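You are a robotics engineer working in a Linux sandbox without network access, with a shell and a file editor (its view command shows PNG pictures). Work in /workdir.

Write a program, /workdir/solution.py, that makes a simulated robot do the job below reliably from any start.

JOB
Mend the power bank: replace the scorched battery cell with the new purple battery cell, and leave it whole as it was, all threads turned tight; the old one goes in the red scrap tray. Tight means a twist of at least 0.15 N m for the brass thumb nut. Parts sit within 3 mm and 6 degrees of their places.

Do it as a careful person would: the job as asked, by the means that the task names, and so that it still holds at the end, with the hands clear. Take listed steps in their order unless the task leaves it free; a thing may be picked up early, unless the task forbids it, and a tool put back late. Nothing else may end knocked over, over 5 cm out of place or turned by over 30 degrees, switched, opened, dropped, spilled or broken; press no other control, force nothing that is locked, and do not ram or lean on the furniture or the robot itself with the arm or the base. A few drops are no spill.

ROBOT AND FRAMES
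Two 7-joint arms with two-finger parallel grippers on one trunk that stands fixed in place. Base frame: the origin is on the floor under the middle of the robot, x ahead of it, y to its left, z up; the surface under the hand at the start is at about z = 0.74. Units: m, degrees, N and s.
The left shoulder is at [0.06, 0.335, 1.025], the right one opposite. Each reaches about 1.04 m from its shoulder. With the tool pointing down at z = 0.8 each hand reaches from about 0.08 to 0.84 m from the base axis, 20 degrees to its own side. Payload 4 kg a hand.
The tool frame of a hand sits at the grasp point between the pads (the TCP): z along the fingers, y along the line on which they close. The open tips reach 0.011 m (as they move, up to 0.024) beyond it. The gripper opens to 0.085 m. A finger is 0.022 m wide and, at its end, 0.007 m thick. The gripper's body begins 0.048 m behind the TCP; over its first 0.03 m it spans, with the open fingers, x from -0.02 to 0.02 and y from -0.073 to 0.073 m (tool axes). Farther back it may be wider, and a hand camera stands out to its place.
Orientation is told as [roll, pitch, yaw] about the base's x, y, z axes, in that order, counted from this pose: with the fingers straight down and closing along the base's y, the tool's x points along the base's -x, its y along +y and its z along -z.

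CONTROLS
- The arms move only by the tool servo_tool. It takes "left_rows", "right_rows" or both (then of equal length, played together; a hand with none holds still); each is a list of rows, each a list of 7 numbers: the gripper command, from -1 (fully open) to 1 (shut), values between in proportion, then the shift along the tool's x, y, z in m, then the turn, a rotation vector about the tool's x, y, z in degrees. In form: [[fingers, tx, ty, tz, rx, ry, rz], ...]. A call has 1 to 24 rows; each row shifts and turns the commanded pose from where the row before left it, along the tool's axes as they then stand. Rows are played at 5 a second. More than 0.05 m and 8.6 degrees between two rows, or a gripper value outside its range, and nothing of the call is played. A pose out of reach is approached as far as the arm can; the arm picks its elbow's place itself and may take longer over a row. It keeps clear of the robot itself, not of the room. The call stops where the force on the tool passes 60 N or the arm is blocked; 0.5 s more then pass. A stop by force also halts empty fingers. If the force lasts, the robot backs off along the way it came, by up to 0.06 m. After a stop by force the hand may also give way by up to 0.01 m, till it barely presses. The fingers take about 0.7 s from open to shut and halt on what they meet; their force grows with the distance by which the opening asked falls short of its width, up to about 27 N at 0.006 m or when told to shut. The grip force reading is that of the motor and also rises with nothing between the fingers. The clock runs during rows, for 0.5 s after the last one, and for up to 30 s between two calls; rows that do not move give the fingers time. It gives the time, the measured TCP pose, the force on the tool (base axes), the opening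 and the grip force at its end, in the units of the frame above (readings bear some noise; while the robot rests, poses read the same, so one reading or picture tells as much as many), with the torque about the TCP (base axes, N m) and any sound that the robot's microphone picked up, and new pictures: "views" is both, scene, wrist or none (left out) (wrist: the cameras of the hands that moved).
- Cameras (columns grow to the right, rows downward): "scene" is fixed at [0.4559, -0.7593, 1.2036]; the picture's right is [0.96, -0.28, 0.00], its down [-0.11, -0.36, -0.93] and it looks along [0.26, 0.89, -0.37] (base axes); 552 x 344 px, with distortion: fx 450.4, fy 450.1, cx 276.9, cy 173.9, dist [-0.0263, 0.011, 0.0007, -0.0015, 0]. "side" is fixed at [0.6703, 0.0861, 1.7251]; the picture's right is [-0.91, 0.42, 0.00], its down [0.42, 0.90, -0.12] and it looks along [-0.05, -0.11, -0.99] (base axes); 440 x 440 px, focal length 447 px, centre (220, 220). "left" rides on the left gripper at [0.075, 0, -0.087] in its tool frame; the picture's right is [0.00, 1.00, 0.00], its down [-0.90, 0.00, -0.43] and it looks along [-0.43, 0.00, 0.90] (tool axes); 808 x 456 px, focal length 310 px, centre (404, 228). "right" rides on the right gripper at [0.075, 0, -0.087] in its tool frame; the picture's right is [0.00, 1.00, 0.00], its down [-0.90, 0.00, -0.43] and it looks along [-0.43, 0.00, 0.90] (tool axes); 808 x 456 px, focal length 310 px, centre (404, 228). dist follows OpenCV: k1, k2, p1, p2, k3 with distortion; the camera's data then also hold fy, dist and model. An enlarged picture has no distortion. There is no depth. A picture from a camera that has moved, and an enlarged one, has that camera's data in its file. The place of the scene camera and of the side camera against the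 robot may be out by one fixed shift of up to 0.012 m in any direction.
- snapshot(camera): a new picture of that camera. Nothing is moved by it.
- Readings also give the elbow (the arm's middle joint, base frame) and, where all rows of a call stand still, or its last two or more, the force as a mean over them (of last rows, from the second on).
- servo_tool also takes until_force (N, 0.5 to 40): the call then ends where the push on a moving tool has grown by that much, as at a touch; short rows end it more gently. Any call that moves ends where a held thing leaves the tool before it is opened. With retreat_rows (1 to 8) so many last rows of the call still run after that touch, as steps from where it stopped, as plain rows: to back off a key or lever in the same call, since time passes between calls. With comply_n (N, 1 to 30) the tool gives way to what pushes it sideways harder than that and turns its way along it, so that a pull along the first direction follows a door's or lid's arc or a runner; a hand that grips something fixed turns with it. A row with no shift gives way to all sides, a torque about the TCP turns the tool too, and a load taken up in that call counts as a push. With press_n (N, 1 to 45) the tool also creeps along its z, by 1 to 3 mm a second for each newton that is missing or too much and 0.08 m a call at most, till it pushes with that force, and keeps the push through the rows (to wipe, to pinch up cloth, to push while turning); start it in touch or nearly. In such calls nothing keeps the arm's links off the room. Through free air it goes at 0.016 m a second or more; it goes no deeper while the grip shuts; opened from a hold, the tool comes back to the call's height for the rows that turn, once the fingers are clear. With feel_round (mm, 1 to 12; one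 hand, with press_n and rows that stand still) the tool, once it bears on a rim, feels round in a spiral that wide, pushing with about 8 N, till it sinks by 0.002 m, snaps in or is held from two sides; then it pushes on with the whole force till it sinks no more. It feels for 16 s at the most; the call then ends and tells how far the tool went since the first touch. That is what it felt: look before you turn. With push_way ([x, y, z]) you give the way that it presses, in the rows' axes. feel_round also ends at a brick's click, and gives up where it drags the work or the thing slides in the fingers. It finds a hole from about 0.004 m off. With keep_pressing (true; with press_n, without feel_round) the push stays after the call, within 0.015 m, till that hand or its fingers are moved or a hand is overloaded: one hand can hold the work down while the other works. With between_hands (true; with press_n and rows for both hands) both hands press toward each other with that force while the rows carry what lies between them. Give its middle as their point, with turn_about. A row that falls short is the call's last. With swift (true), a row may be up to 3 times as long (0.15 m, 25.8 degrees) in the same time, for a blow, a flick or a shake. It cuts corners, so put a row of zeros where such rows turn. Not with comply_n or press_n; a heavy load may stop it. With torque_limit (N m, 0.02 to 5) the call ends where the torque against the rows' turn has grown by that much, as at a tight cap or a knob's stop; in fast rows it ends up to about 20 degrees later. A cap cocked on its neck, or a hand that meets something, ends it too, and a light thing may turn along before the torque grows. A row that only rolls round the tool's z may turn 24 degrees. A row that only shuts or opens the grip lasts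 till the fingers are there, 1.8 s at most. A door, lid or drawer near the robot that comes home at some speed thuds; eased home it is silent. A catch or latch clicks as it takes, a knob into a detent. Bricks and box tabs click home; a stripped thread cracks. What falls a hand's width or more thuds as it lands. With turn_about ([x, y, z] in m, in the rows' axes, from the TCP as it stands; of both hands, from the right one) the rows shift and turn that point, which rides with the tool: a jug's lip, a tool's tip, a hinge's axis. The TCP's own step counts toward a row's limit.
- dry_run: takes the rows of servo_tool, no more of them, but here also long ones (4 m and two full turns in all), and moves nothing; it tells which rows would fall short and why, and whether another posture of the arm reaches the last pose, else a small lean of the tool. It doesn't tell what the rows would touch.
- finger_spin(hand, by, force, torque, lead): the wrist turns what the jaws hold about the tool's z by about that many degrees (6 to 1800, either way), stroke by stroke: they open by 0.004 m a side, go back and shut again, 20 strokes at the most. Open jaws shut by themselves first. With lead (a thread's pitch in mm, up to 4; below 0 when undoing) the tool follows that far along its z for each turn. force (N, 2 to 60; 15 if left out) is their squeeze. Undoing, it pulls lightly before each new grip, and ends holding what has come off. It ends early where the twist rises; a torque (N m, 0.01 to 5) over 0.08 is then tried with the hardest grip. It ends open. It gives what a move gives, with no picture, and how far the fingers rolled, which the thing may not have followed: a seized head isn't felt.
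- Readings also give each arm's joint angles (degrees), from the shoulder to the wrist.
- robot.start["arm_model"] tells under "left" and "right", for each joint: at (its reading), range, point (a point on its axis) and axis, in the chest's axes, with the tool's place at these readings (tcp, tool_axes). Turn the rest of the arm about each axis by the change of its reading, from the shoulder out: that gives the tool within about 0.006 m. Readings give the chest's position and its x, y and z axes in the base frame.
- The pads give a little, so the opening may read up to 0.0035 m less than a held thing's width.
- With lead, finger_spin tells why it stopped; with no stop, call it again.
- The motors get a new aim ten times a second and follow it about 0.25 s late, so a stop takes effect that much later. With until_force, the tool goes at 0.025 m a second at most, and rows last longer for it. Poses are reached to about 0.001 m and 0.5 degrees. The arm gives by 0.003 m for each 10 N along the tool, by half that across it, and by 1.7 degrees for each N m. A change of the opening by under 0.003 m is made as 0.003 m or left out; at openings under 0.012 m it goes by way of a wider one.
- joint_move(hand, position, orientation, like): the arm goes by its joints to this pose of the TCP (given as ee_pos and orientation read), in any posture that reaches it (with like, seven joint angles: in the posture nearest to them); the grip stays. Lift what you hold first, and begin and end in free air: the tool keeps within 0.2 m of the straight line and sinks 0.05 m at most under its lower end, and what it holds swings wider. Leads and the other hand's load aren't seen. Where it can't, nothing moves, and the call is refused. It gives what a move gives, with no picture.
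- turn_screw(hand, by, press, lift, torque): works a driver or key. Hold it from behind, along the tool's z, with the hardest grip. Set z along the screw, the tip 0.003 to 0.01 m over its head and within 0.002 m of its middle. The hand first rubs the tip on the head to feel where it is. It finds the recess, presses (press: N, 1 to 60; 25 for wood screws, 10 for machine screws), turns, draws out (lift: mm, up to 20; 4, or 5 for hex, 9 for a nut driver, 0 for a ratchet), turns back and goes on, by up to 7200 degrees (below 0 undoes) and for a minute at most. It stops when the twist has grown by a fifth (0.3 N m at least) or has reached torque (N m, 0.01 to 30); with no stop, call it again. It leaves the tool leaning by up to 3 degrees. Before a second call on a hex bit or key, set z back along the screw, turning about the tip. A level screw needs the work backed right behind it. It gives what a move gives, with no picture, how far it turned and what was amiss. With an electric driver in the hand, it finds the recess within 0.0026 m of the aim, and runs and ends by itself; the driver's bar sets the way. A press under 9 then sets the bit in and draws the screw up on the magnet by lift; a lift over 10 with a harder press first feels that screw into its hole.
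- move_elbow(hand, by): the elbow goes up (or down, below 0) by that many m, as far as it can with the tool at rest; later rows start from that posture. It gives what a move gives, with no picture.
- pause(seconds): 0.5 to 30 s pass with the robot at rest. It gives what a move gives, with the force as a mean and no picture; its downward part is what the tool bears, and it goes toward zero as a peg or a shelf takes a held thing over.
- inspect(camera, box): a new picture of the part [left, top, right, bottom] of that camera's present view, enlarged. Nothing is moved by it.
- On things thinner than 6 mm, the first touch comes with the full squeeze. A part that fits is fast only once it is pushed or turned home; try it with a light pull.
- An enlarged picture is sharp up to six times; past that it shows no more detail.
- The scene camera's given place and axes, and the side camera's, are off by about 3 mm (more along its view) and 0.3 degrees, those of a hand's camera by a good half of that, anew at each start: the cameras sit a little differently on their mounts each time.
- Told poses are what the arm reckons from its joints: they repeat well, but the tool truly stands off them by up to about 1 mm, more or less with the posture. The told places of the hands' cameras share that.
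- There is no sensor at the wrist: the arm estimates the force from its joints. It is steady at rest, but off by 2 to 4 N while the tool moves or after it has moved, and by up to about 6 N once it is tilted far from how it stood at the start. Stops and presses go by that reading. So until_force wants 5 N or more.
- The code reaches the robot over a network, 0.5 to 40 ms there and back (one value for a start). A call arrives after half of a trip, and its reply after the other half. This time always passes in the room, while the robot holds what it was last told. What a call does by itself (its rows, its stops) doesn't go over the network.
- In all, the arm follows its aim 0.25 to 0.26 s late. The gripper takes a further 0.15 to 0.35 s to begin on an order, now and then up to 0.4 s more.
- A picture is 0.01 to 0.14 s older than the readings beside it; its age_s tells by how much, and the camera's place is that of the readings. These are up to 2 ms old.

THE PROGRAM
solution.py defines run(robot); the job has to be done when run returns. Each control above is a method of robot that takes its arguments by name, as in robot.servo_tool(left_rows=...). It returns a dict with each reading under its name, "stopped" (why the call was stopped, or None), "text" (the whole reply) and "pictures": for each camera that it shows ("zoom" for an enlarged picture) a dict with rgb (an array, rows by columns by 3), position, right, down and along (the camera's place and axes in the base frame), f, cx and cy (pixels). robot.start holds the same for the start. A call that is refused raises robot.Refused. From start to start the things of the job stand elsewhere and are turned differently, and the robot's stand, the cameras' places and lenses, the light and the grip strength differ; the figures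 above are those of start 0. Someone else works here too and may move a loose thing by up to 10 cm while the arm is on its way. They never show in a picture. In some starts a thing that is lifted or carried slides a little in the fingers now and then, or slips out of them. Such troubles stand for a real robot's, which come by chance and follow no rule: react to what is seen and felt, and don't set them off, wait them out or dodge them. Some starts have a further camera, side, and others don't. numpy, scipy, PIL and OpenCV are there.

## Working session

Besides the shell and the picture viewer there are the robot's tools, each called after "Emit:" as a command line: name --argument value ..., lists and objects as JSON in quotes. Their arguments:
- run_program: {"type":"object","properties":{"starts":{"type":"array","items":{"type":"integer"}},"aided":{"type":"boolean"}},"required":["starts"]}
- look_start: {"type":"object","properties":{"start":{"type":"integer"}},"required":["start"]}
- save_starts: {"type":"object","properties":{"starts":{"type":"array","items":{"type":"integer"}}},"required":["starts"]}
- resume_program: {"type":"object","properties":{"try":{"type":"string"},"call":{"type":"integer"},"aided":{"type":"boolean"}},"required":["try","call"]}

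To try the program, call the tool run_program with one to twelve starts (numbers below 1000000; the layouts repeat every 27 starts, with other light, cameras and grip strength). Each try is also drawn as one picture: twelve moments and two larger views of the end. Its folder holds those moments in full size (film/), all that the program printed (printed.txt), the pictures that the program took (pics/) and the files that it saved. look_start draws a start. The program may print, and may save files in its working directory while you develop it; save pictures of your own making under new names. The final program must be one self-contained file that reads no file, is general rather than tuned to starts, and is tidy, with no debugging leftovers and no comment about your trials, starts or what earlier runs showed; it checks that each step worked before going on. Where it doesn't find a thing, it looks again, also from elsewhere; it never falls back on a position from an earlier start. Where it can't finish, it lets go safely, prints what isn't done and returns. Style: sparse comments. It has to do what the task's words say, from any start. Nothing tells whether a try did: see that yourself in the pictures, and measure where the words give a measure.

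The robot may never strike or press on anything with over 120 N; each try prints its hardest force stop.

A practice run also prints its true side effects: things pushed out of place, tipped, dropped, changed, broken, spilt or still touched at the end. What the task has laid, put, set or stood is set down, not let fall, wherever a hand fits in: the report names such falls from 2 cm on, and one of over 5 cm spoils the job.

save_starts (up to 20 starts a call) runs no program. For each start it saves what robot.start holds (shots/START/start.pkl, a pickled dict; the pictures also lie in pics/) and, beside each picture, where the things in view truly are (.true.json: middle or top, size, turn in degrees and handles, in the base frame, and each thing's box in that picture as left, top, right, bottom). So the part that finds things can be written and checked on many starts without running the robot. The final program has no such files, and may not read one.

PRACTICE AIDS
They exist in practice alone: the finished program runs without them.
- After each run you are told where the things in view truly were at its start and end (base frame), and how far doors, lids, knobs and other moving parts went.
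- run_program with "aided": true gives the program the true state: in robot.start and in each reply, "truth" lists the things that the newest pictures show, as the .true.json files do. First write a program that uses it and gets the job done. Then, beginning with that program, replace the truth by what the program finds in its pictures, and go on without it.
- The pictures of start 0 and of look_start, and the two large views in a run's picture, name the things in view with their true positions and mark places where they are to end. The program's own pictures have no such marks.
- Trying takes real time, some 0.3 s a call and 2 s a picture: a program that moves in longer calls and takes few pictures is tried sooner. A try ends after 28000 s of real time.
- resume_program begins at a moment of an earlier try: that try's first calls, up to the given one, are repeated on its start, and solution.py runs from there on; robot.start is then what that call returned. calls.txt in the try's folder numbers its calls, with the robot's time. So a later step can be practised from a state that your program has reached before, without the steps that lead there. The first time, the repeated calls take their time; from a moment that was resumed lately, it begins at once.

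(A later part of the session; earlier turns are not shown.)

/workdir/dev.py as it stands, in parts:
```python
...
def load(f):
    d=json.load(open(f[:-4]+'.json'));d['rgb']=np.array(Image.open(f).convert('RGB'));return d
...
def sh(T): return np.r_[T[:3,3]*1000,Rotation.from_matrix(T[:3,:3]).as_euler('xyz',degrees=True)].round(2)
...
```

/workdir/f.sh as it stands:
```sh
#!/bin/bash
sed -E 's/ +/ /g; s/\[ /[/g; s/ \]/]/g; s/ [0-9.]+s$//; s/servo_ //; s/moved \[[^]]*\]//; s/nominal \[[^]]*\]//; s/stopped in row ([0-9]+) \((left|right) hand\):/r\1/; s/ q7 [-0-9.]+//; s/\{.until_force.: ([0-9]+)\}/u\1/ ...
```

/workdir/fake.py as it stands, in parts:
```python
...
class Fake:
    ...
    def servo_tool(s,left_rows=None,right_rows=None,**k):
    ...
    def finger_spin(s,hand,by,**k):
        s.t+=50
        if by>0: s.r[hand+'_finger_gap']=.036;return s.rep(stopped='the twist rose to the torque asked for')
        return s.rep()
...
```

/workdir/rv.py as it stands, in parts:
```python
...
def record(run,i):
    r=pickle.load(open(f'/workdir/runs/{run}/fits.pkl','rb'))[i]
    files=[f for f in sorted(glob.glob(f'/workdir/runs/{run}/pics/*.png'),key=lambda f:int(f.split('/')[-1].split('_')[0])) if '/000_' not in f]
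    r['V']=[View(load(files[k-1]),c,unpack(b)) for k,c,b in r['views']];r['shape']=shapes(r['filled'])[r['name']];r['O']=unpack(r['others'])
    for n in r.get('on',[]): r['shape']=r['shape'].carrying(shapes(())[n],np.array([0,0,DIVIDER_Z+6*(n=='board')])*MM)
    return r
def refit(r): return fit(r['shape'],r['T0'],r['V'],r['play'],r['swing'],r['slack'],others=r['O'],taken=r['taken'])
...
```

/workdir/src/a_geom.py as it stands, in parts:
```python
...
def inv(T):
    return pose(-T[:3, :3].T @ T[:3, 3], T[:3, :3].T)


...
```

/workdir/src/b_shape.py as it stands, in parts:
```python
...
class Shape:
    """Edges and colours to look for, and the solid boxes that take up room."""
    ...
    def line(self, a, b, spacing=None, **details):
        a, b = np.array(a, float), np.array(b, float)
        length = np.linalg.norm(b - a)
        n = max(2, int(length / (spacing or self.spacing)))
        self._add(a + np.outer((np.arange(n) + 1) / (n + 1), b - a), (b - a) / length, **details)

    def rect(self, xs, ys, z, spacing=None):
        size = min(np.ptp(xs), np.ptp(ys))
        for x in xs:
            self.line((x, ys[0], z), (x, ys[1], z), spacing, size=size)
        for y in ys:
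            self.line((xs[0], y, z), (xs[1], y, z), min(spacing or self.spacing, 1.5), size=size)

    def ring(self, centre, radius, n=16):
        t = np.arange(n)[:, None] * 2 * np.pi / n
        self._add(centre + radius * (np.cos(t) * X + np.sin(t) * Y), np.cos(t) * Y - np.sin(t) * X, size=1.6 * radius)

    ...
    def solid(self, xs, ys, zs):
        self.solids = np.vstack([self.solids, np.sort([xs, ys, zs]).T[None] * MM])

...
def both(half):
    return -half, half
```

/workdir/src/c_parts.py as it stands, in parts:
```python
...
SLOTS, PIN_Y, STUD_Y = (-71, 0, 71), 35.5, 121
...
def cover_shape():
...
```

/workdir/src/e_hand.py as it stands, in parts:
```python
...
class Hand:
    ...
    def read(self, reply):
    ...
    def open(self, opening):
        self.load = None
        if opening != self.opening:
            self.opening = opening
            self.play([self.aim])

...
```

Emit:
resume_program --try "018_start5" --call 249

```text
start 5: the program ran to its end; ended at 662 s after 89 calls; force stops 0; side effects: pb cell b is still touched; picture: runs/019_start5/film.png
truly, at the start (base frame, m): power bank cover middle [0.655, 0.01, 0.766], turned -90.0 degrees; purple battery cell middle [0.653, -0.22, 0.754], turned -97.0 degrees; brass thumb nut middle [0.655, 0.131, 0.79], turned -90.0 degrees; brass thumb nut middle [0.655, -0.111, 0.79], turned -90.0 degrees; red scrap tray inside top [0.737, 0.2, 0.749], turned -90.0 degrees; cell cradle middle [0.725, -0.19, 0.75], turned -90.0 degrees; power bank middle [0.655, 0.01, 0.77], turned -90.0 degrees; blue work mat middle [0.665, 0.01, 0.742], turned -90.0 degrees; red scrap tray middle [0.737, 0.2, 0.758], turned -90.0 degrees
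truly, at the end (base frame, m): cell retainer middle [0.586, 0.176, 0.748], turned -90.0 degrees; charge board middle [0.722, 0.057, 0.748], turned -90.0 degrees; power bank cover middle [0.579, -0.08, 0.762], turned -90.0 degrees; purple battery cell middle [0.654, 0.081, 0.758], turned -90.0 degrees; purple battery cell middle [0.654, 0.011, 0.787], turned -90.0 degrees; purple battery cell middle [0.655, -0.061, 0.758], turned -90.0 degrees; brass thumb nut middle [0.655, 0.2, 0.751], turned -84.0 degrees; brass thumb nut middle [0.719, -0.103, 0.751], turned -125.0 degrees; red scrap tray inside top [0.737, 0.2, 0.749], turned -90.0 degrees; power bank middle [0.654, 0.01, 0.77], turned -90.0 degrees; blue work mat middle [0.665, 0.01, 0.742], turned -90.0 degrees; red scrap tray middle [0.737, 0.2, 0.758], turned -90.0 degrees; cell cradle middle [0.725, -0.19, 0.75], turned -90.0 degrees; power bank leaflet middle [1.037, 0.019, 0.873], turned -79.0 degrees
0 from [-0.22 -0.34] to [0.26 0.26 9.42]  [ 1.7 -0.2 -0.6]
-0.5 from [-0.22 -0.44] to [-0.02 -0.44  9.02]  [ 1.2 -0.6  1.8]
0.5 from [0.39 0.56] to [0.66 0.75 9.22]  [2.8 1.6 1.5]
-1 from [ 0.38 -1.04] to [-0.62 -0.83 14.02] TOUCH [2.4 0.5 1.5]
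1 from [0.07 1.16] to [ 0.9   1.15 13.62] TOUCH [ 1.6 -0.1  1.9]
-0.8 from [ 0.18 -0.64] to [ 0.28 -0.64  9.82]  [ 0.8  0.6 -0.2]
0.8 from [0.19 0.36] to [0.1  1.06 9.22]  [ 1.6 -0.7  1. ]
-1.3 from [-0.03 -1.44] to [ 0.21 -1.21 18.62] TOUCH [ 2.2 -1.   1.9]
1.3 from [-0.1   1.53] to [ 0.1   1.59 18.32] TOUCH [ 1.8 -1.5  2.4]
-1.6 from [-0.37 -1.8 ] to [ 0.63 -2.15 18.62] TOUCH [3.1 0.5 1.8]
1.6 from [0.   1.66] to [-0.03  1.56  9.12]  [2.  0.7 0.3]
0 from [ 0.05 -0.24] to [-0.21  0.56  9.52]  [1.9 0.4 0.1]
-2.1 from [-0.07 -2.21] to [ 0.09 -3.11 18.62] TOUCH [1.1 1.3 1.2]
2.1 from [0.55 2.49] to [-0.26  1.9   9.32]  [ 2.1  0.3 -0.3]
0 from [-0.18  0.3 ] to [ 0.22  0.29 13.82] TOUCH [ 1.6 -1.5  2.8]
-1 from [ 0.21 -0.58] to [ 0.5  -1.61 18.52] TOUCH [3.3 1.1 2.1]
1 from [-0.5   0.66] to [-0.    0.96 17.92] TOUCH [3.  0.1 1.8]
```

Emit:
resume_program --try "018_start5" --call 473

```text
start 5: the program ran to its end; ended at 1047 s after 26 calls; force stops 0; side effects: pb lid is still touched; pb nut a is still touched; picture: runs/020_start5/film.png
truly, at the start (base frame, m): power bank cover middle [0.655, 0.01, 0.766], turned -90.0 degrees; purple battery cell middle [0.653, -0.22, 0.754], turned -97.0 degrees; brass thumb nut middle [0.655, 0.131, 0.79], turned -90.0 degrees; brass thumb nut middle [0.655, -0.111, 0.79], turned -90.0 degrees; red scrap tray inside top [0.737, 0.2, 0.749], turned -90.0 degrees; cell cradle middle [0.725, -0.19, 0.75], turned -90.0 degrees; power bank middle [0.655, 0.01, 0.77], turned -90.0 degrees; blue work mat middle [0.665, 0.01, 0.742], turned -90.0 degrees; red scrap tray middle [0.737, 0.2, 0.758], turned -90.0 degrees
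truly, at the end (base frame, m): cell retainer middle [0.654, 0.01, 0.771], turned -90.0 degrees; charge board middle [0.654, 0.011, 0.777], turned -90.0 degrees; power bank cover middle [0.654, 0.011, 0.766], turned -90.0 degrees; purple battery cell middle [0.653, 0.081, 0.758], turned -90.0 degrees; purple battery cell middle [0.654, 0.01, 0.758], turned -90.0 degrees; purple battery cell middle [0.654, -0.061, 0.758], turned -90.0 degrees; brass thumb nut middle [0.653, 0.131, 0.79], turned -122.0 degrees; brass thumb nut middle [0.654, -0.111, 0.79], turned -134.0 degrees; scorched battery cell middle [0.738, 0.201, 0.758], turned -120.0 degrees; red scrap tray inside top [0.737, 0.2, 0.749], turned -90.0 degrees; power bank middle [0.654, 0.01, 0.77], turned -90.0 degrees; blue work mat middle [0.665, 0.01, 0.742], turned -90.0 degrees; red scrap tray middle [0.737, 0.2, 0.758], turned -90.0 degrees; cell cradle middle [0.725, -0.19, 0.75], turned -90.0 degrees; power bank leaflet middle [1.037, 0.019, 0.873], turned -79.0 degrees
0 67.5 0.03  | 1.5 66.5 0.13  | 1.5 65.0 0.15  | 1.5 63.5 0.1  | 1.5 62.0 0.08  | -1.5 63.0 -0.13  | -1.5 64.6 -0.07  | -1.5 66.2 -0.11  | -1.5 67.7 -0.1  | -2 69.6 -0.12  | -2 71.7 -0.1  | -2 73.6 -0.08  | -2 75.6 0.01  | -2 77.5 -0.02  | -2 79.6 0.0  | -2 81.6 0.02  | -2 83.5 0.03  | -2 85.7 -0.1  | -2 87.8 -0.07  | -2 89.6 -0.07  | -2 91.8 -0.1  | -2 93.7 -0.01  | -2 95.6 0.1  |
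```

```bash
cd /workdir
cat > /tmp/exp.py <<'E'

# ===== experiment
def run(robot):
    rep = robot.servo_tool(left_rows=[[1, 0, 0, 0, 0, 0, 0]])
    for d in [0] + [4] * 40 + [0, -4, -4, -4, -4, -4, -4]:
        rep = robot.servo_tool(left_rows=[[1, 0, 0, 0, 0, 0, d], [1, 0, 0, 0, 0, 0, 0], [1, 0, 0, 0, 0, 0, 0]])
        print(rep["left_orientation"][2], rep["left_wrist_torque"][2], rep["right_wrist_torque"][2], round(rep["left_finger_gap"] * 1000, 1), rep.get("sound") or "", end=" | ")
        if abs(rep["left_wrist_torque"][2]) > 0.9: break
E
cp /tmp/exp.py solution.py; grep -n "finger " runs/018_start*/log.txt | grep "by': 1080" | ./f.sh 200; sed -n '/screw_on/,$p' runs/018_start5/log.txt | grep -E 'Tz' | tail -n 9 | ./f.sh 150
```

```text
runs/018_start0/log.txt:720:[482 949.9] R finger 0 {'by': 1080} [655.3 -160. 815.3] [0.5, 0.3, -170.0] F [0.5, -0.5, -0.4] Tz -0.05 gap 37.6 the twist at the wrist rose to the torque asked for 409.0 
runs/018_start0/log.txt:814:[553 1128.1] L finger 0 {'by': 1080} [654.3 81.1 814.4] [-0.5, -0.3, 39.8] F [0.3, -1.1, 1.3] Tz 0.04 gap 38.1 the twist at the wrist rose to the torque asked for 471.0 
runs/018_start21/log.txt:551:[388 817.9] R finger 0 {'by': 1080} [604.5 -160.4 815.7] [-0.4, -0.5, 143.7] F [-1.5, -1.5, 0.9] Tz 0.08 gap 37.2 the twist at the wrist rose to the torque asked for 393.0
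runs/018_start21/log.txt:713:[497 1048.8] L finger 0 {'by': 1080} [604.8 82.1 814.2] [0.0, -0.3, 61.4] F [1.9, 0.8, -0.4] Tz -0.03 gap 37.6 the twist at the wrist rose to the torque asked for 453.0 
runs/018_start5/log.txt:580:[399 838.6] R finger 0 {'by': 1080} [654.9 -110.8 815.3] [-0.3, -0.3, -172.4] F [1.0, -1.6, 1.0] Tz -0.06 gap 36.7 the twist at the wrist rose to the torque asked for 406.0
runs/018_start5/log.txt:677:[473 1020.2] L finger 0 {'by': 1080} [653.3 131.7 814.4] [-0.2, 0.1, 67.6] F [0.0, 0.6, 2.0] Tz 0.04 gap 35.9 the twist at the wrist rose to the torque asked for 451.0 
runs/018_start7/log.txt:585:[415 853.6] R finger 0 {'by': 1080} [603.4 -160.7 815.8] [-0.4, 0.0, -128.9] F [-1.8, 0.0, 0.4] Tz 0.04 gap 37.2 the twist at the wrist rose to the torque asked for 426.0 
runs/018_start7/log.txt:680:[487 1031.8] L finger 0 {'by': 1080} [607.5 82.4 814.4] [-0.2, -0.1, 57.7] F [0.3, -2.0, -1.1] Tz -0.03 gap 37.2 the twist at the wrist rose to the torque asked for 461.0 
399 R finger 0 {'by': 1080} [654.9 -110.8 815.3] [-0.3, -0.3, -172.4] F [1.0, -1.6, 1.0] Tz -0.06 gap 36.7 the twist at the wrist rose to the torque a
445 L 12 [652.2 131.3 815.6] [-0.1, -0.1, 9.6] F [0.6, 0.6, 1.3] Tz -0.04 gap 25.0 
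449 L 19 [652.5 131.3 815.] [-0.1, -0.3, 9.8] F [-0.2, 0.7, 3.3] Tz 0.1 gap 24.6 
453 L 19 [652.9 131.2 815.7] [0.1, -0.3, 9.8] F [-1.3, -0.2, 2.2] Tz -0.06 gap 24.2 
457 L 19 [653.3 131.2 815.6] [0.0, 0.1, 9.6] F [-0.7, 1.4, -0.7] Tz -0.05 gap 25.0 
461 L 19 [652.9 130.9 815.6] [0.2, -0.2, 9.7] F [-0.2, 2.2, 2.8] Tz -0.02 gap 25.0 
465 L 19 [652.4 131.3 815.] [0.0, -0.2, 9.9] F [-1.2, -2.6, 2.3] Tz -0.07 gap 24.2 
469 L 5 [652.7 131.5 816.3] [-0.3, 0.1, 159.6] F [0.5, 2.8, 3.2] Tz 0.03 gap 24.2 
473 L finger 0 {'by': 1080} [653.3 131.7 814.4] [-0.2, 0.1, 67.6] F [0.0, 0.6, 2.0] Tz 0.04 gap 35.9 the twist at the wrist rose to the torque asked f
```

Emit:
resume_program --try "018_start5" --call 473

```text
start 5: the program ran to its end; ended at 1071 s after 49 calls; force stops 0; side effects: pb lid is still touched; pb nut a is still touched; picture: runs/021_start5/film.png
truly, at the start (base frame, m): power bank cover middle [0.655, 0.01, 0.766], turned -90.0 degrees; purple battery cell middle [0.653, -0.22, 0.754], turned -97.0 degrees; brass thumb nut middle [0.655, 0.131, 0.79], turned -90.0 degrees; brass thumb nut middle [0.655, -0.111, 0.79], turned -90.0 degrees; red scrap tray inside top [0.737, 0.2, 0.749], turned -90.0 degrees; cell cradle middle [0.725, -0.19, 0.75], turned -90.0 degrees; power bank middle [0.655, 0.01, 0.77], turned -90.0 degrees; blue work mat middle [0.665, 0.01, 0.742], turned -90.0 degrees; red scrap tray middle [0.737, 0.2, 0.758], turned -90.0 degrees
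truly, at the end (base frame, m): power bank cover middle [0.654, 0.011, 0.766], turned -90.0 degrees; brass thumb nut middle [0.654, 0.132, 0.79], turned 151.0 degrees; brass thumb nut middle [0.654, -0.11, 0.79], turned -135.0 degrees; scorched battery cell middle [0.738, 0.201, 0.758], turned -120.0 degrees; red scrap tray inside top [0.737, 0.2, 0.749], turned -90.0 degrees; power bank middle [0.654, 0.011, 0.77], turned -90.0 degrees; blue work mat middle [0.665, 0.01, 0.742], turned -90.0 degrees; red scrap tray middle [0.737, 0.2, 0.758], turned -90.0 degrees; cell cradle middle [0.725, -0.19, 0.75], turned -90.0 degrees; power bank leaflet middle [1.037, 0.019, 0.873], turned -79.0 degrees
67.5 0.08 -0.1 23.8  | 64.0 0.07 0.1 23.8  | 60.0 0.07 -0.04 23.8  | 56.0 0.06 -0.04 24.2  | 52.0 0.03 0.12 24.2  | 48.0 0.02 -0.01 24.2  | 44.1 0.05 -0.02 24.2  | 40.1 0.06 -0.06 24.2  | 36.1 0.05 -0.02 24.2  | 32.2 0.01 0.01 24.2  | 28.0 0.08 -0.21 24.2  | 24.1 0.15 -0.02 24.2  | 20.2 0.11 0.05 24.2  | 16.2 0.28 0.14 24.2  | 12.2 0.18 0.09 24.2  | 8.2 0.21 0.09 24.2  | 4.2 0.27 -0.01 24.2  | 0.3 0.19 -0.15 24.2  | -3.6 0.19 -0.09 24.2  | -7.8 0.35 0.0 24.2  | -11.9 0.2 0.07 24.6  | -15.9 0.2 0.06 24.6  | -20.0 0.29 -0.05 25.0  | -23.9 0.26 -0.07 25.0  | -28.0 0.14 -0.05 25.0  | -32.1 0.07 0.02 25.0  | -36.0 0.08 -0.06 25.0  | -40.3 -0.17 0.01 24.6  | -43.9 -0.04 -0.05 24.2  | -47.8 -0.04 0.05 24.2  | -50.0 0.24 0.15 24.2  | -50.1 0.0 0.18 24.2  | -50.1 0.03 0.28 24.2  | -50.1 -0.07 0.03 24.2  | -50.1 -0.05 -0.13 24.2  | -50.1 -0.07 0.05 24.2  | -50.1 -0.06 -0.16 24.2  | -50.2 -0.06 -0.01 24.2  | -50.2 -0.07 -0.15 24.2  | -50.2 -0.06 0.13 24.2  | -50.2 -0.03 0.12 24.2  | -50.2 -0.06 -0.2 24.2  | -46.6 -0.23 -0.01 23.8  | -42.7 -0.25 -0.03 24.2  | -38.8 -0.17 0.17 24.2  | -34.6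 -0.18 0.09 24.2  | -30.6 -0.22 0.09 24.2  | -26.6 -0.22 0.06 24.2  |
```

```bash
cd /workdir
cat > /tmp/exp.py <<'E'
import numpy as np
def run(robot):
    def go(g, d, still=2):
        n = max(1, int(np.ceil(abs(d) / 15)))
        return robot.servo_tool(left_rows=[[g, 0, 0, 0, 0, 0, d / n]] * n + [[g, 0, 0, 0, 0, 0, 0]] * still)
    op = 1 - 2 * 35.5 / 85
    go(op, -90); go(1, 0, 1); go(1, -90)
    out = {}
    for name, g in (("nut", 1), ("air", op)):
        go(g, 0, 1)
        for way in (1, -1):
            rs = [go(g, 6 * way) for _ in range(26)]
            out[name, way] = np.array([(r["left_orientation"][2], r["left_wrist_torque"][2], r["left_finger_gap"] * 1000) for r in rs])[::way]
    np.set_printoptions(precision=2, suppress=True, linewidth=250)
    print("yaw", out["nut", 1][:, 0].round())
    for k, v in out.items(): print(k, (v[:, 1] * 100).round().astype(int))
    print(out["nut", 1][:, 2].round(1)); print(out["nut", -1][:, 2].round(1))
E
cp /tmp/exp.py solution.py
```

```text
(no output)
```

Emit:
resume_program --try "018_start5" --call 473

```text
start 5: the program ran to its end; ended at 1144 s after 109 calls; force stops 0; side effects: pb lid is still touched; picture: runs/022_start5/film.png
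truly, at the start (base frame, m): power bank cover middle [0.655, 0.01, 0.766], turned -90.0 degrees; purple battery cell middle [0.653, -0.22, 0.754], turned -97.0 degrees; brass thumb nut middle [0.655, 0.131, 0.79], turned -90.0 degrees; brass thumb nut middle [0.655, -0.111, 0.79], turned -90.0 degrees; red scrap tray inside top [0.737, 0.2, 0.749], turned -90.0 degrees; cell cradle middle [0.725, -0.19, 0.75], turned -90.0 degrees; power bank middle [0.655, 0.01, 0.77], turned -90.0 degrees; blue work mat middle [0.665, 0.01, 0.742], turned -90.0 degrees; red scrap tray middle [0.737, 0.2, 0.758], turned -90.0 degrees
truly, at the end (base frame, m): power bank cover middle [0.654, 0.011, 0.766], turned -90.0 degrees; brass thumb nut middle [0.653, 0.131, 0.79], turned -42.0 degrees; brass thumb nut middle [0.654, -0.111, 0.79], turned -134.0 degrees; scorched battery cell middle [0.738, 0.201, 0.758], turned -120.0 degrees; red scrap tray inside top [0.737, 0.2, 0.749], turned -90.0 degrees; power bank middle [0.653, 0.01, 0.77], turned -90.0 degrees; blue work mat middle [0.665, 0.01, 0.742], turned -90.0 degrees; red scrap tray middle [0.737, 0.2, 0.758], turned -90.0 degrees; cell cradle middle [0.725, -0.19, 0.75], turned -90.0 degrees; power bank leaflet middle [1.037, 0.019, 0.873], turned -79.0 degrees
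yaw [-118. -124. -130. -136. -142. -148. -154. -160. -166. -172. -178.  176.  170.  164.  158.  152.  146.  140.  134.  128.  122.  116.  110.  104.   98.   92.]
('nut', 1) [ -1  -9  -4  -5  -5  -1 -11   2   6   8  -3   5   1   9   7  12   9  -4  11   5   2   5   6   8  14  15]
('nut', -1) [ -4  -3  -3   6  13   4   2  -1 -13  -6  -1   3  -7   3   5   2 -15 -27 -18 -13   1 -11   1 -15  -9 -19]
('air', 1) [ -2 -10   2 -10   0   2   1  -3   1  -9  -7 -12  -7   4  -1   2  -1  -1  -3   2   9   2   5   1   7  -2]
('air', -1) [  4   1  13  19   3  -1   5   0   7   2   2 -10 -14 -17  -8  -6  -7  -4  -2 -12  -8  -8 -11  -1   7  -2]
[25.  25.  25.  25.  25.  25.  25.  25.  25.  25.  25.  25.  25.  25.  25.  25.  25.  24.2 23.8 24.2 24.2 24.2 24.2 24.2 24.2 24.2]
[24.2 24.2 24.2 24.2 24.2 24.2 24.2 24.2 24.2 24.2 24.2 24.2 24.2 24.2 24.2 24.2 24.2 24.2 24.2 24.2 24.2 24.2 24.2 24.2 24.2 24.2]
```

```bash
cd /workdir && cat > /tmp/exp.py <<'E'
import numpy as np
def run(robot):
    def go(g, d, still=2):
        n = max(1, int(np.ceil(abs(d) / 15)))
        return robot.servo_tool(left_rows=[[g, 0, 0, 0, 0, 0, d / n]] * n + [[g, 0, 0, 0, 0, 0, 0]] * still)
    op = 1 - 2 * 35.5 / 85
    go(op, -90)
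    def truth(): return [(t["yaw"]) for t in robot.snapshot(camera="left")["truth"] if "nut" in t["name"] and t["centre"][1] > 0]
    print(truth())
    for tq in (0.35, 0.5, 1.0):
        r = robot.finger_spin(hand="left", by=240, lead=0.8, torque=tq)
        print(tq, r["time"], r["stopped"], r.get("fingers rolled"), r.get("sound"), r["left_orientation"], r["left_finger_gap"], r["left_ee_pos"], truth())
        go(op, -((157.5 - r["left_orientation"][2]) % 360 if (157.5 - r["left_orientation"][2]) % 360 < 250 else (157.5 - r["left_orientation"][2]) % 360 - 360))
E
cp /tmp/exp.py solution.py
```

```text
(no output)
```

Emit:
resume_program --try "018_start5" --call 473 --aided true

```text
start 5: the program ran to its end; ended at 1109 s after 11 calls; force stops 0; side effects: pb lid is still touched; picture: runs/023_start5/film.png
truly, at the start (base frame, m): power bank cover middle [0.655, 0.01, 0.766], turned -90.0 degrees; purple battery cell middle [0.653, -0.22, 0.754], turned -97.0 degrees; brass thumb nut middle [0.655, 0.131, 0.79], turned -90.0 degrees; brass thumb nut middle [0.655, -0.111, 0.79], turned -90.0 degrees; red scrap tray inside top [0.737, 0.2, 0.749], turned -90.0 degrees; cell cradle middle [0.725, -0.19, 0.75], turned -90.0 degrees; power bank middle [0.655, 0.01, 0.77], turned -90.0 degrees; blue work mat middle [0.665, 0.01, 0.742], turned -90.0 degrees; red scrap tray middle [0.737, 0.2, 0.758], turned -90.0 degrees
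truly, at the end (base frame, m): power bank cover middle [0.654, 0.011, 0.766], turned -90.0 degrees; brass thumb nut middle [0.654, 0.131, 0.79], turned 123.0 degrees; brass thumb nut middle [0.654, -0.111, 0.79], turned -135.0 degrees; scorched battery cell middle [0.738, 0.201, 0.758], turned -120.0 degrees; red scrap tray inside top [0.737, 0.2, 0.749], turned -90.0 degrees; power bank middle [0.654, 0.01, 0.77], turned -90.0 degrees; blue work mat middle [0.665, 0.01, 0.742], turned -90.0 degrees; red scrap tray middle [0.737, 0.2, 0.758], turned -90.0 degrees; cell cradle middle [0.725, -0.19, 0.75], turned -90.0 degrees; power bank leaflet middle [1.037, 0.019, 0.873], turned -79.0 degrees
[-149.0]
0.35 1058.4 the twist at the wrist rose to the torque asked for 171.0 None [-0.3, -0.1, 160.8] 0.0371 [0.6537, 0.1316, 0.8136] [128.0]
0.5 1085.1 None 240.0 None [0.1, -0.5, 97.7] 0.0367 [0.6535, 0.1314, 0.8123] [125.0]
1.0 1107.1 None 240.0 None [0.1, -0.2, 97.5] 0.0367 [0.6548, 0.1317, 0.8123] [123.0]
```

```bash
cd /workdir
for r in 018_start5 018_start21 018_start0 018_start7; do echo == $r; grep -A9 'close_on board' runs/$r/log.txt | grep -E ' u6|until_force|servo_ 1 |fit#' | ./f.sh 140; done | cut -c1-140
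```

```text
== 018_start5
154 L 1 [578.4 -66.8 831.] [0.0, -0.1, -89.7] F [-0.7, -0.7, 2.2] gap 37.1 
157 fit#41 bank score 0.77 [653.65 9.98 744.75 0.02 0.39 0.42]  ERR [-0.2 -0. -0.7] yaw 0.4 tilt 0
159 L 9 u6 [653.5 9.8 799.3] [-0.2, -0.2, -179.6] F [-1.9, 1.9, 2.7] gap 37.1 
160 L 1 [654.8 8.6 802.5] [-0.1, 0.0, -179.6] F [0.2, 1.1, 6.4] gap 0.0 
166 L 1 [628.4 34.3 981.5] [5.9, 10.3, -179.5] F [0.2, -0.3, 0.8] gap 37.4 
169 fit#49 bank score 0.70 [654.86 9.86 745.07 -0.02 -0.92 0.39]  ERR [0.5 -0.1 -0.4] yaw 0.4 tilt 0
172 L 9 u6 [654.6 9.9 799.5] [0.0, 0.0, -179.5] F [0.2, -0.3, 1.7] gap 37.4 
173 L 1 [654.6 10. 799.5] [0.0, 0.0, -179.5] F [0.1, -0.1, 1.9] gap 26.1 
293 fit#69 board score 0.82 [722.34 56.36 745.1 0.31 0.4 -0.2]  ERR [0.4 -0.7 0.4] yaw -0.2 tilt 0
298 L 9 u6 [722.3 56.9 771.2] [0.0, -0.1, -180.0] F [1.0, 1.9, 3.8] gap 37.8 
== 018_start21
160 R 1 [528.9 -28.3 831.4] [0.1, 0.0, -89.6] F [-0.2, -2.0, -0.7] gap 37.2 
163 fit#41 bank score 0.68 [604.94 -39.81 745.26 0.07 -0.86 0.33]  ERR [-0.4 0.2 -0.2] yaw 0.3 tilt 0
166 R 9 u6 [605.5 -39.6 799.3] [0.0, -0.1, -179.9] F [0.0, -2.0, 2.5] gap 37.2 
167 R 1 [605.6 -39.5 799.6] [0.0, -0.1, -179.9] F [0.1, -1.9, 2.9] gap 26.0 
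282 fit#61 board score 0.88 [672.7 -31.43 745.63 0.15 0.34 0.28]  ERR [0.7 0.6 0.9] yaw 0.3 tilt 0
287 R 9 u6 [672.4 -31.7 770.9] [-0.2, 0.1, -179.8] F [0.0, 0.4, 1.7] gap 37.6 
== 018_start0
159 R 1 [581.8 51.9 832.1] [-0.1, 0.1, -89.5] F [0.8, 0.2, -1.8] gap 37.2 
162 fit#42 bank score 0.71 [654.73 -39.93 745.69 0.19 -0.85 0.08]  ERR [0.4 -0. 0.2] yaw 0.1 tilt 0
369 fit#94 board score 0.90 [585.51 -174.94 746.1 -0.04 0.37 0.14]  ERR [0.5 0.1 1.4] yaw 0.1 tilt 0
374 R 9 u6 [585. -175. 770.6] [0.1, -0.2, 179.9] F [1.1, 0.5, 0.9] gap 38.1 
== 018_start7
160 R 1 [529.1 51.6 831.9] [0.0, 0.0, -89.6] F [-0.7, 0.4, -0.4] gap 37.2 
163 fit#41 bank score 0.70 [605.26 -40.63 745.37 -0.1 -1.05 0.17]  ERR [-0.2 -0.6 -0.1] yaw 0.2 tilt 0
166 R 9 u6 [606.2 -40.5 800.] [0.0, 0.1, -179.9] F [-0.6, 0.8, 0.2] gap 37.2 
167 R 1 [606.2 -40.4 799.9] [0.0, 0.1, -179.9] F [-0.7, 0.9, 0.2] gap 26.0 
303 fit#63 board score 0.89 [516.24 -176.14 745.76 -0.1 0.29 0.23]  ERR [0.3 -0.1 1.1] yaw 0.2 tilt 0
308 R 9 u6 [516.4 -175.9 771.3] [0.0, 0.0, -179.5] F [-0.6, 0.3, 1.4] gap 38.0 
```

```bash
cd /workdir && awk '/>> screw_on/{n++} n>=2' runs/018_start21/log.txt | grep -E 'fit#.*(nut|cover|\?)|place|held|-> |until_force' | ./f.sh 150 | head -36
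```

```text
398 fit#78 cover score 0.90 [603.03 -41.23 747.48 -0.01 0.07 -0.23]  ERR [-1. -1.2 -1.] yaw -0.2 tilt 0
398 -> stud_offset [0.13 0.65]
398 place [603.65 80.42 789. 0. 0. 11.64] error [-0.05 0. 1.54 -0.01 -0.07 0.]
400 fit#80 nut score 0.96 [605.02 152.66 745.8 -0.02 -0.01 11.81]  ERR [0. -0.3 1.3] yaw -0.2 tilt 0
404 L 9 u6 [604.3 153.4 771.5] [0.0, 0.2, -138.0] F [0.4, 3.1, -0.4] gap 35.2 
409 fit#81 nut score 1.00 [604.05 80.01 804.15 0.34 0.05 12.08]  ERR [0.1 -0. 1.7] yaw 0.1 tilt 0
409 held [0.13 0.12 24.3 179.72 -0.12 29.92] 
412 L 6 u6 [604.3 80.7 821.1] [0.0, 0.2, -138.5] F [-0.2, 2.3, 0.9] gap 24.9 r3 TOUCH 
412 -> lower 7.8
415 fit#82 nut score 1.00 [603.09 79.83 803.87 0.05 -0.42 11.58]  ERR [0. -0.2 1.4] yaw -0.4 tilt 0
415 held [0.11 0.12 24.18 179.7 0.05 29.92] 
420 L 6 u6 [604. 80.8 820.9] [0.2, -0.3, -138.5] F [-0.4, 1.0, -1.2] gap 24.9 r3 TOUCH 
420 -> lower 7.72
423 fit#83 nut score 1.00 [603.4 80.95 803.39 0.07 0.16 11.63]  ERR [-0.6 -0.1 0.9] yaw -0.4 tilt 0
423 held [0.16 0.15 24.17 179.7 0.15 29.87] 
423 !! bring_home the nut does not go into its place
423 !! screw_on the nut does not go into its place
425 L 10 u6 [536.9 79.7 771.6] [0.4, -0.2, -149.7] F [0.3, 2.5, 0.0] gap 24.9 r9 TOUCH 
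425 -> lower 2.43
428 fit#84 nut score 0.96 [536.39 79.54 745.54 -0.01 -0.01 0.55]  ERR [-0.6 -0.5 1.] yaw -0.4 tilt 0
432 fit#85 cover score 0.95 [604.58 -39.62 749.23 0.06 0.04 0.04]  ERR [-0.4 0.4 0.7] yaw 0.0 tilt 0
432 fit#88 nut score 0.90 [536.32 80.46 743.7 -0.02 -0.01 3.37]  ERR [-0.7 0.5 -0.8] yaw 2.4 tilt 0
436 fit#89 cover score 0.95 [604.08 -40.02 749.36 -0.44 -0.4 0.04]  ERR [-1. 0.1 0.9] yaw 0.0 tilt 0
436 -> stud_offset [0.12 0.68]
436 place [604.14 81.63 789. 0. 0. 3.37] error [0.29 -0.36 0.58 0.47 0.38 -0.]
438 fit#91 nut score 0.98 [536.43 79.94 745.65 0.02 -0.01 0.52]  ERR [-0.6 -0.1 1.2] yaw -0.5 tilt 0
440 L 9 u6 [536.6 80.2 771.3] [0.0, 0.3, -176.7] F [2.5, 1.8, 0.1] gap 35.6 
445 fit#92 nut score 1.00 [603.71 81.96 804.58 -0.23 -0.09 0.44]  ERR [-0.3 -0. 1.1] yaw 0.4 tilt 0
445 held [-0.46 0.6 24.83 179.77 -0.6 2.86] 
448 L 6 u6 [604.4 82.4 815.1] [0.3, 0.9, -173.8] F [2.3, 1.1, -1.1] gap 24.9 r6 TOUCH 
448 -> lower 1.27
454 fit#93 cover score 1.00 [604.41 -39.21 749.31 0.17 -0.03 0.12]  ERR [0.4 -0.3 0.8] yaw 0.1 tilt 0
459 R 8 u6 [604.2 -125.7 785.7] [0.2, -4.8, 90.3] F [-1.2, 0.0, 2.6] gap 50.8 
462 fit#94 nut score 0.98 [604.36 82.37 789.12 0.03 -0.03 2.46]  ERR [-0.6 0.4 0.6] yaw -0.5 tilt 0
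467 L 9 u6 [604.1 82.4 815.6] [0.1, -0.2, -176.6] F [0.4, 0.7, 0.3] gap 35.6 
500 fit#95 nut score 0.98 [605.21 83.1 784.13 -0.03 0.01 9.]  ERR [0.2 1.1 0.6] yaw 90.0 tilt 0
```

```bash
cd /workdir && cat rv.py | head -50; python rv.py 018_start21 78 89 && cp /tmp/m.png /tmp/m1.png; python rv.py 018_start5 93
```

```text
"""rv.py RUN ids... : overlay recorded fits (id suffix 'r' = refit with the present code)"""
exec(open('/workdir/dev.py').read())
def shapes(filled): return {'mat':mat_shape(),'bank':base_shape(filled),'tray':tray_shape(),'cradle':cradle_shape(),'cover':cover_shape(),'retainer':retainer_shape(),'board':board_shape(),'nut':nut_shape(),'scorched cell':cell_shape('brown'),'new cell':cell_shape('purple'),'?':fingertip_shape(85.2)}
def unpack(L):
    out=[]
    for n,sol,P in L:
        s=Shape();s.solids=sol;out.append((s,P))
    return out
def record(run,i):
    r=pickle.load(open(f'/workdir/runs/{run}/fits.pkl','rb'))[i]
    files=[f for f in sorted(glob.glob(f'/workdir/runs/{run}/pics/*.png'),key=lambda f:int(f.split('/')[-1].split('_')[0])) if '/000_' not in f]
    r['V']=[View(load(files[k-1]),c,unpack(b)) for k,c,b in r['views']];r['shape']=shapes(r['filled'])[r['name']];r['O']=unpack(r['others'])
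    for n in r.get('on',[]): r['shape']=r['shape'].carrying(shapes(())[n],np.array([0,0,DIVIDER_Z+6*(n=='board')])*MM)
    return r
def refit(r): return fit(r['shape'],r['T0'],r['V'],r['play'],r['swing'],r['slack'],others=r['O'],taken=r['taken'])
if __name__=='__main__':
    ims=[];run=None
    for a in sys.argv[1:]:
        if '_' in a: run=a;continue
        r=record(run,int(a.rstrip('r')));T,s=refit(r) if a[-1]=='r' else (r['T'],r['score'])
        print(run,a,r['name'],round(s,2),sh(T))
        for v in r['V']:
            v.blockers+=r['O'];im=draw(v,[(r['shape'],T)],900/v.size[0]);cv2.putText(im,f"{run[-7:]} {a} {r['name']} {s:.2f}",(5,20),0,.6,(255,255,0),2);ims.append(im)
    save(ims,cols=min(2,len(ims)))
018_start21 78 cover 0.9 [603.03 -41.23 747.48  -0.01   0.07  -0.23]
018_start21 89 cover 0.95 [604.08 -40.02 749.36  -0.44  -0.4    0.04]
018_start5 93 cover 0.98 [653.95  12.29 745.53   0.04   0.19   0.46]
```

View /tmp/m1.png

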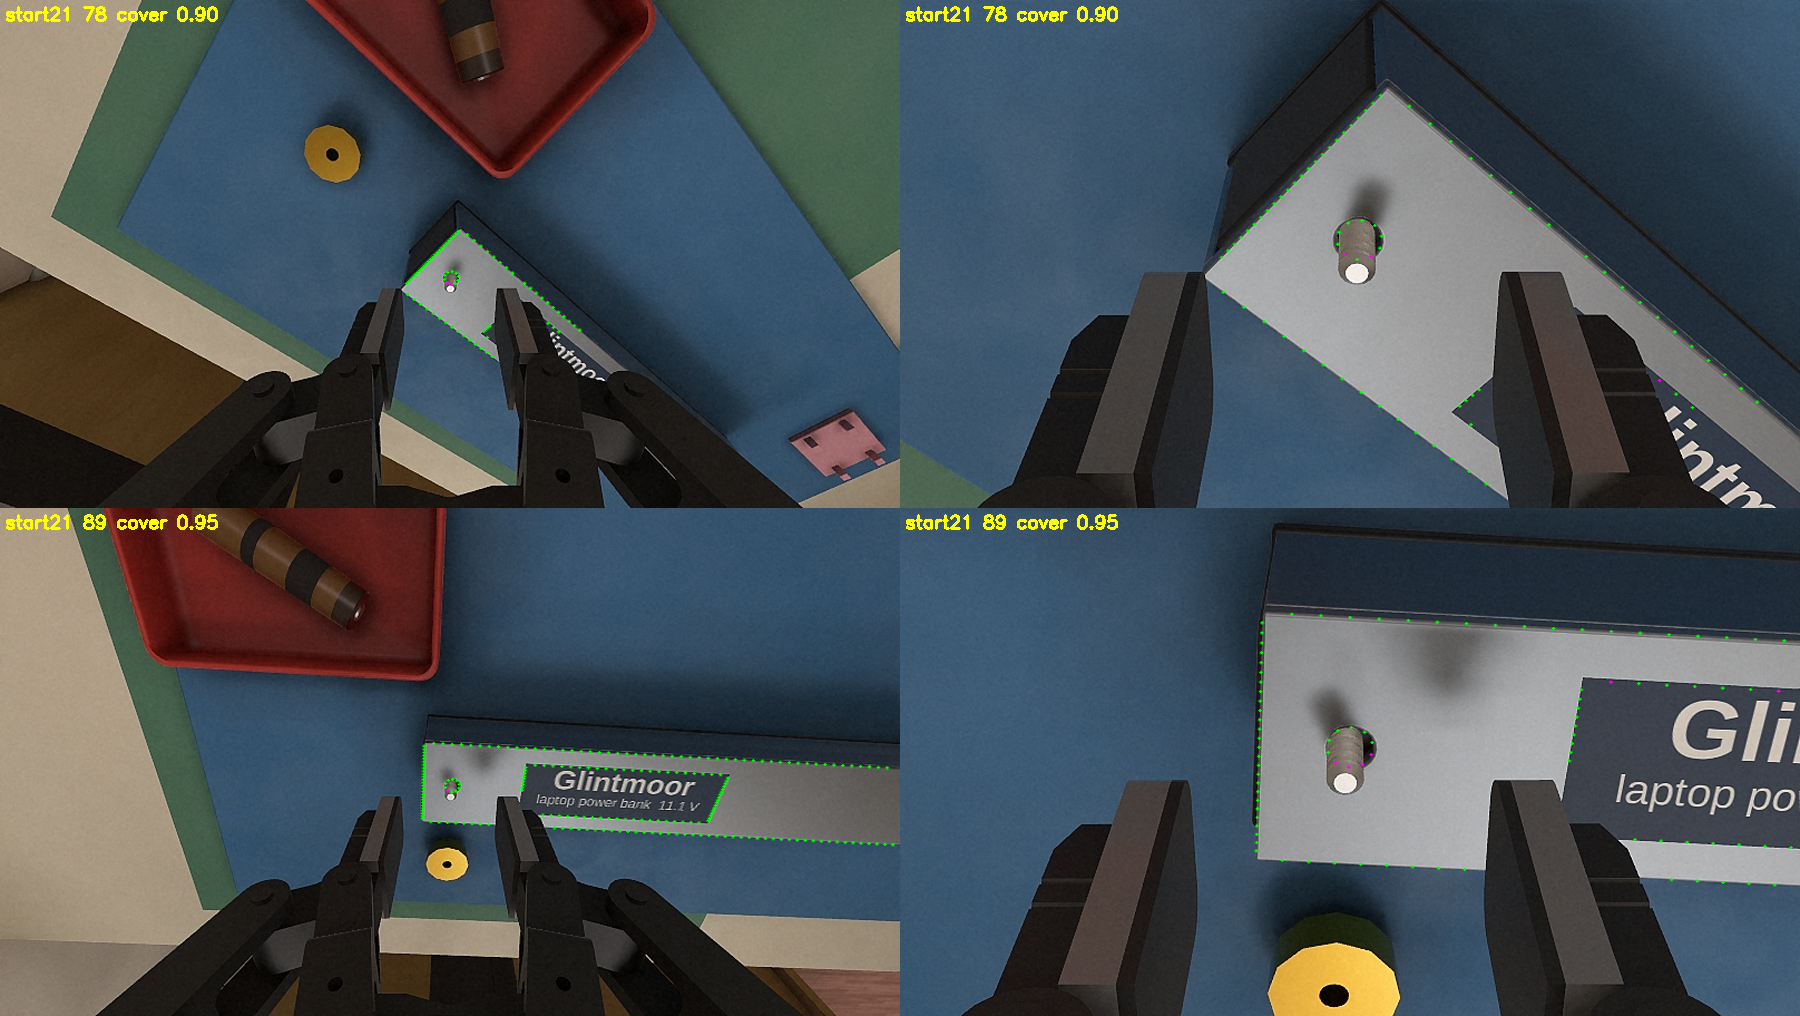

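```bash
cd /workdir && cat dev.py | head -30; python - <<'E'
import pickle,glob,numpy as np,collections
exp={'bank':[745],'cover':[745,749],'retainer':[745,767.75],'board':[745,773.75],'nut':[745,784,789],'new cell':[754.3,758.25,749.3]}
for run in sorted(glob.glob('runs/018*')):
    F=pickle.load(open(run+'/fits.pkl','rb'));D=collections.defaultdict(list)
    for i,r in enumerate(F):
        if r['name'] in exp and r['score']>.5 and r['play']<10:
            cam=r['views'][0][1];d=np.linalg.norm(cam[:3,3]-r['T'][:3,3])
            z0=r['T0'][2,3]*1e3
            if cam[2,3]<0.97 and min(abs(z0-e) for e in exp[r['name']])<0.1: D[r['name']].append(round(r['T'][2,3]*1e3-z0,1))
    print(run);[print('  ',k,*v) for k,v in D.items()]
E
```

```text
import glob,json,pickle,sys
from PIL import Image
for f in sorted(glob.glob('/workdir/src/[a-y]_*.py')): exec(compile(open(f).read(),f,'exec'))
np.set_printoptions(precision=3,suppress=True,linewidth=200)
def load(f):
    d=json.load(open(f[:-4]+'.json'));d['rgb']=np.array(Image.open(f).convert('RGB'));return d
def told(p):
    A=np.array([p['right'],p['down'],p['along']]).T
    return pose(p['position'],Rotation.from_matrix(A).as_matrix())
def draw(view,items,k=1):
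    im=cv2.resize(view.rgb,None,fx=k,fy=k,interpolation=cv2.INTER_CUBIC)
    for shape,T in items:
        p,n,_=view.edges(shape,T)
        if not len(p): continue
        uv=view.project(apply(T,p))
        off,found=view.nearest_edges(uv,n,max(1.5,0.3*view.scale(apply(T,p).mean(0))))
        for u,f in zip(uv,found): cv2.circle(im,tuple(int(x) for x in np.round(((u+.5)*k-.5)*16)),16,(0,255,0) if f else (255,0,255),-1,cv2.LINE_AA,4)
    return im
def save(ims,f='/tmp/m.png',cols=2,w=None):
    if w: ims=[cv2.resize(i,(w,int(i.shape[0]*w/i.shape[1])),interpolation=cv2.INTER_AREA) for i in ims]
    h=max(i.shape[0] for i in ims);w=max(i.shape[1] for i in ims)
    M=Image.new('RGB',(w*cols,h*((len(ims)+cols-1)//cols)))
    for k,i in enumerate(ims): M.paste(Image.fromarray(i),((k%cols)*w,(k//cols)*h))
    M.save(f)
def sh(T): return np.r_[T[:3,3]*1000,Rotation.from_matrix(T[:3,:3]).as_euler('xyz',degrees=True)].round(2)
NOMINAL=pose([0.075,0,-0.0866],np.array([[0,1,0],[-np.cos(np.radians(25.5)),0,-np.sin(np.radians(25.5))],[-np.sin(np.radians(25.5)),0,np.cos(np.radians(25.5))]]).T)
def ext(g): return 0.0102+np.sqrt(0.05715**2-(0.0376-(0.085-g)/2)**2)-0.043
def grip_block(g):
    s=Shape();e=ext(g)*1000;h=g*500
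    for k in(-1,1):
runs/018_start0
   cover -0.3 0.3 1.0 0.6 -0.1 -0.9 -0.8 0.2 -0.0 0.6 -0.9 0.5 -2.3
   nut 0.5 1.3 -0.6 0.2 1.2 0.2 0.5 0.3 -0.5 -0.0
   bank 0.7 0.9 1.1 0.1 -0.2 1.2 1.2 1.0 1.3 1.1 0.8 1.3 0.7 0.4
   board 0.9 1.1 0.6
   retainer 0.4 0.7 1.8
   new cell 1.5 1.3 0.8 1.2 1.4 0.9 1.3
runs/018_start21
   cover 0.6 0.3 0.7 0.1 0.4 0.6 0.5 0.3 0.5 -1.4 -1.5 0.4 0.3 -0.5
   nut 0.2 1.0 0.4 0.6 1.0 -0.0 -0.9 0.8 0.5 0.7 0.1 0.1
   bank 0.3 0.1 0.7 -0.2 1.2 0.3 0.4 0.5 0.2 0.8 0.6 0.0
   board 0.6 0.6 0.1
   retainer -0.1 0.1 0.4
   new cell 0.1 1.0
runs/018_start5
   cover -0.8 -0.4 -0.7 -0.4 0.1 0.3 0.6 -0.2 -1.0 0.0 -2.9 -0.5 -3.5
   nut 0.1 -0.2 -1.0 -0.8 0.3 -0.3 -0.0 -0.6 -1.4 -1.1
   bank -0.2 0.1 -0.5 -0.5 -0.4 -0.4 0.4 0.2 -0.1 -0.3 0.0 -0.2 0.1
   board -0.2 0.1 -0.6
   retainer -1.3 -1.4 -1.4
   new cell 0.1 0.4
runs/018_start7
   cover 0.4 -1.1 0.1 -0.1 0.0 0.5 0.5 -0.4 0.1 -0.6 0.6 -0.7 0.1
   nut -0.2 0.1 -0.3 1.1 0.0 -0.8 -1.1 0.1 0.1 0.4
   bank 0.4 -0.2 0.6 0.1 0.4 0.0 0.2 0.5 0.0 0.6 0.6 0.1
   board 0.5 0.8 0.0
   retainer -0.8 -0.5 -0.4
   new cell 0.5 0.6 -0.3 0.3
```

```bash
cd /workdir && cat > /tmp/cv.py <<'E'
__name__='x'
exec(open('/workdir/rv.py').read())
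def variant(kind):
    s=cover_shape()
    if kind==0: return s
    s=Shape(4); s.solid(both(20.1), both(134), (0, 35))
    for k in (-1,1):
        s.line((k*20.1,-134,35),(k*20.1,134,35),**({'face':-k*X} if kind==1 else {}))
        s.line((-20.1,k*134,35),(20.1,k*134,35),1.5,size=40)
        if kind==2:
            s.line((k*19.2,-134,35.6),(k*19.2,134,35.6),face=k*X,size=1.5)
        s.ring((0, k * STUD_Y, 35), 3.25, 10)
    s.rect(both(12.8), (0.15, 89.6), 35.6)
    s.patches=cover_shape().patches
    return s
for run in ('018_start0','018_start21','018_start5','018_start7'):
    F=pickle.load(open(f'/workdir/runs/{run}/fits.pkl','rb'));print(run)
    for i,r in enumerate(F):
        if r['name']=='cover' and r['play']<10 and r['views'][0][1][2,3]<0.97 and min(abs(r['T0'][2,3]*1e3-e) for e in(745,749))<.1:
            r=record(run,i);o=[]
            for kind in (0,1,2):
                r['shape']=variant(kind);T,s=refit(r);o.append(f"{s:.2f} {sh(inv(r['T0'])@T)[:3].round(1)}")
            if abs((inv(r['T0'])@r['V'][0].camera)[0,3])>.02: print(i,*[f"{x:26s}" for x in o])
E
python /tmp/cv.py
```

```text
018_start0
103 0.96 [-0.1  0.4  0.2]      0.95 [-0.1  0.4  0.3]      0.91 [-0.1  0.4  0.2]     
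110 0.90 [0.2 0.4 0.6]         1.00 [0.1 0.4 0.6]         1.00 [0.1 0.4 0.7]        
111 0.84 [-1.  -1.7 -0.9]      0.90 [-0.6 -1.4 -0.3]      0.80 [-0.9 -1.6 -0.7]     
118 0.88 [-0.  -0.8 -2.3]      0.88 [-1.2 -1.2  0.2]      0.88 [-0.  -0.8 -2.3]     
018_start21
70 0.97 [-0.   0.5  0.3]      0.97 [-0.1  0.5  0.4]      0.92 [-0.   0.5  0.3]     
77 0.95 [-0.8  1.5 -1.4]      1.00 [-0.1  1.2  0.7]      0.94 [-0.2  1.2  0.6]     
78 0.90 [-0.8 -2.  -1.5]      0.90 [-0.2 -1.7 -0.5]      0.75 [-0.8 -2.  -1.5]     
89 0.95 [-0.5 -0.4  0.4]      0.92 [-0.5 -0.3  0.5]      0.89 [-0.5 -0.4  0.4]     
96 0.94 [ 0.   0.5 -0.5]      0.92 [ 0.   0.5 -0.4]      0.91 [ 0.   0.5 -0.5]     
018_start5
78 0.97 [-0.9  0.4 -0.2]      0.93 [-0.9  0.3 -0.1]      0.94 [-0.9  0.4 -0.2]     
85 0.90 [-1.2  0.7  0. ]      0.95 [-1.2  0.7  0.1]      0.82 [-1.2  0.7  0.1]     
86 0.87 [ 0.3 -0.8 -2.9]      0.93 [ 1.2 -0.4 -1.1]      0.83 [ 0.6 -0.7 -2.7]     
93 0.98 [ 0.1  0.  -3.5]      1.00 [-0.2 -0.4 -2.2]      0.92 [ 0.1  0.  -3.5]     
018_start7
72 0.97 [-1.1 -0.  -0.4]      0.97 [-1.1 -0.1 -0.3]      0.91 [-1.1 -0.  -0.4]     
79 0.90 [-2.1 -0.5 -0.6]      0.95 [-2.1 -0.5 -0.5]      0.95 [-2.2 -0.6 -0.7]     
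80 0.80 [1.3 0.2 0.6]         0.81 [1.3 0.2 0.7]         0.81 [1.3 0.2 0.6]        
87 0.91 [0.5 1.  0.1]         0.94 [0.6 1.  0.2]         0.94 [0.6 1.  0.1]        
```

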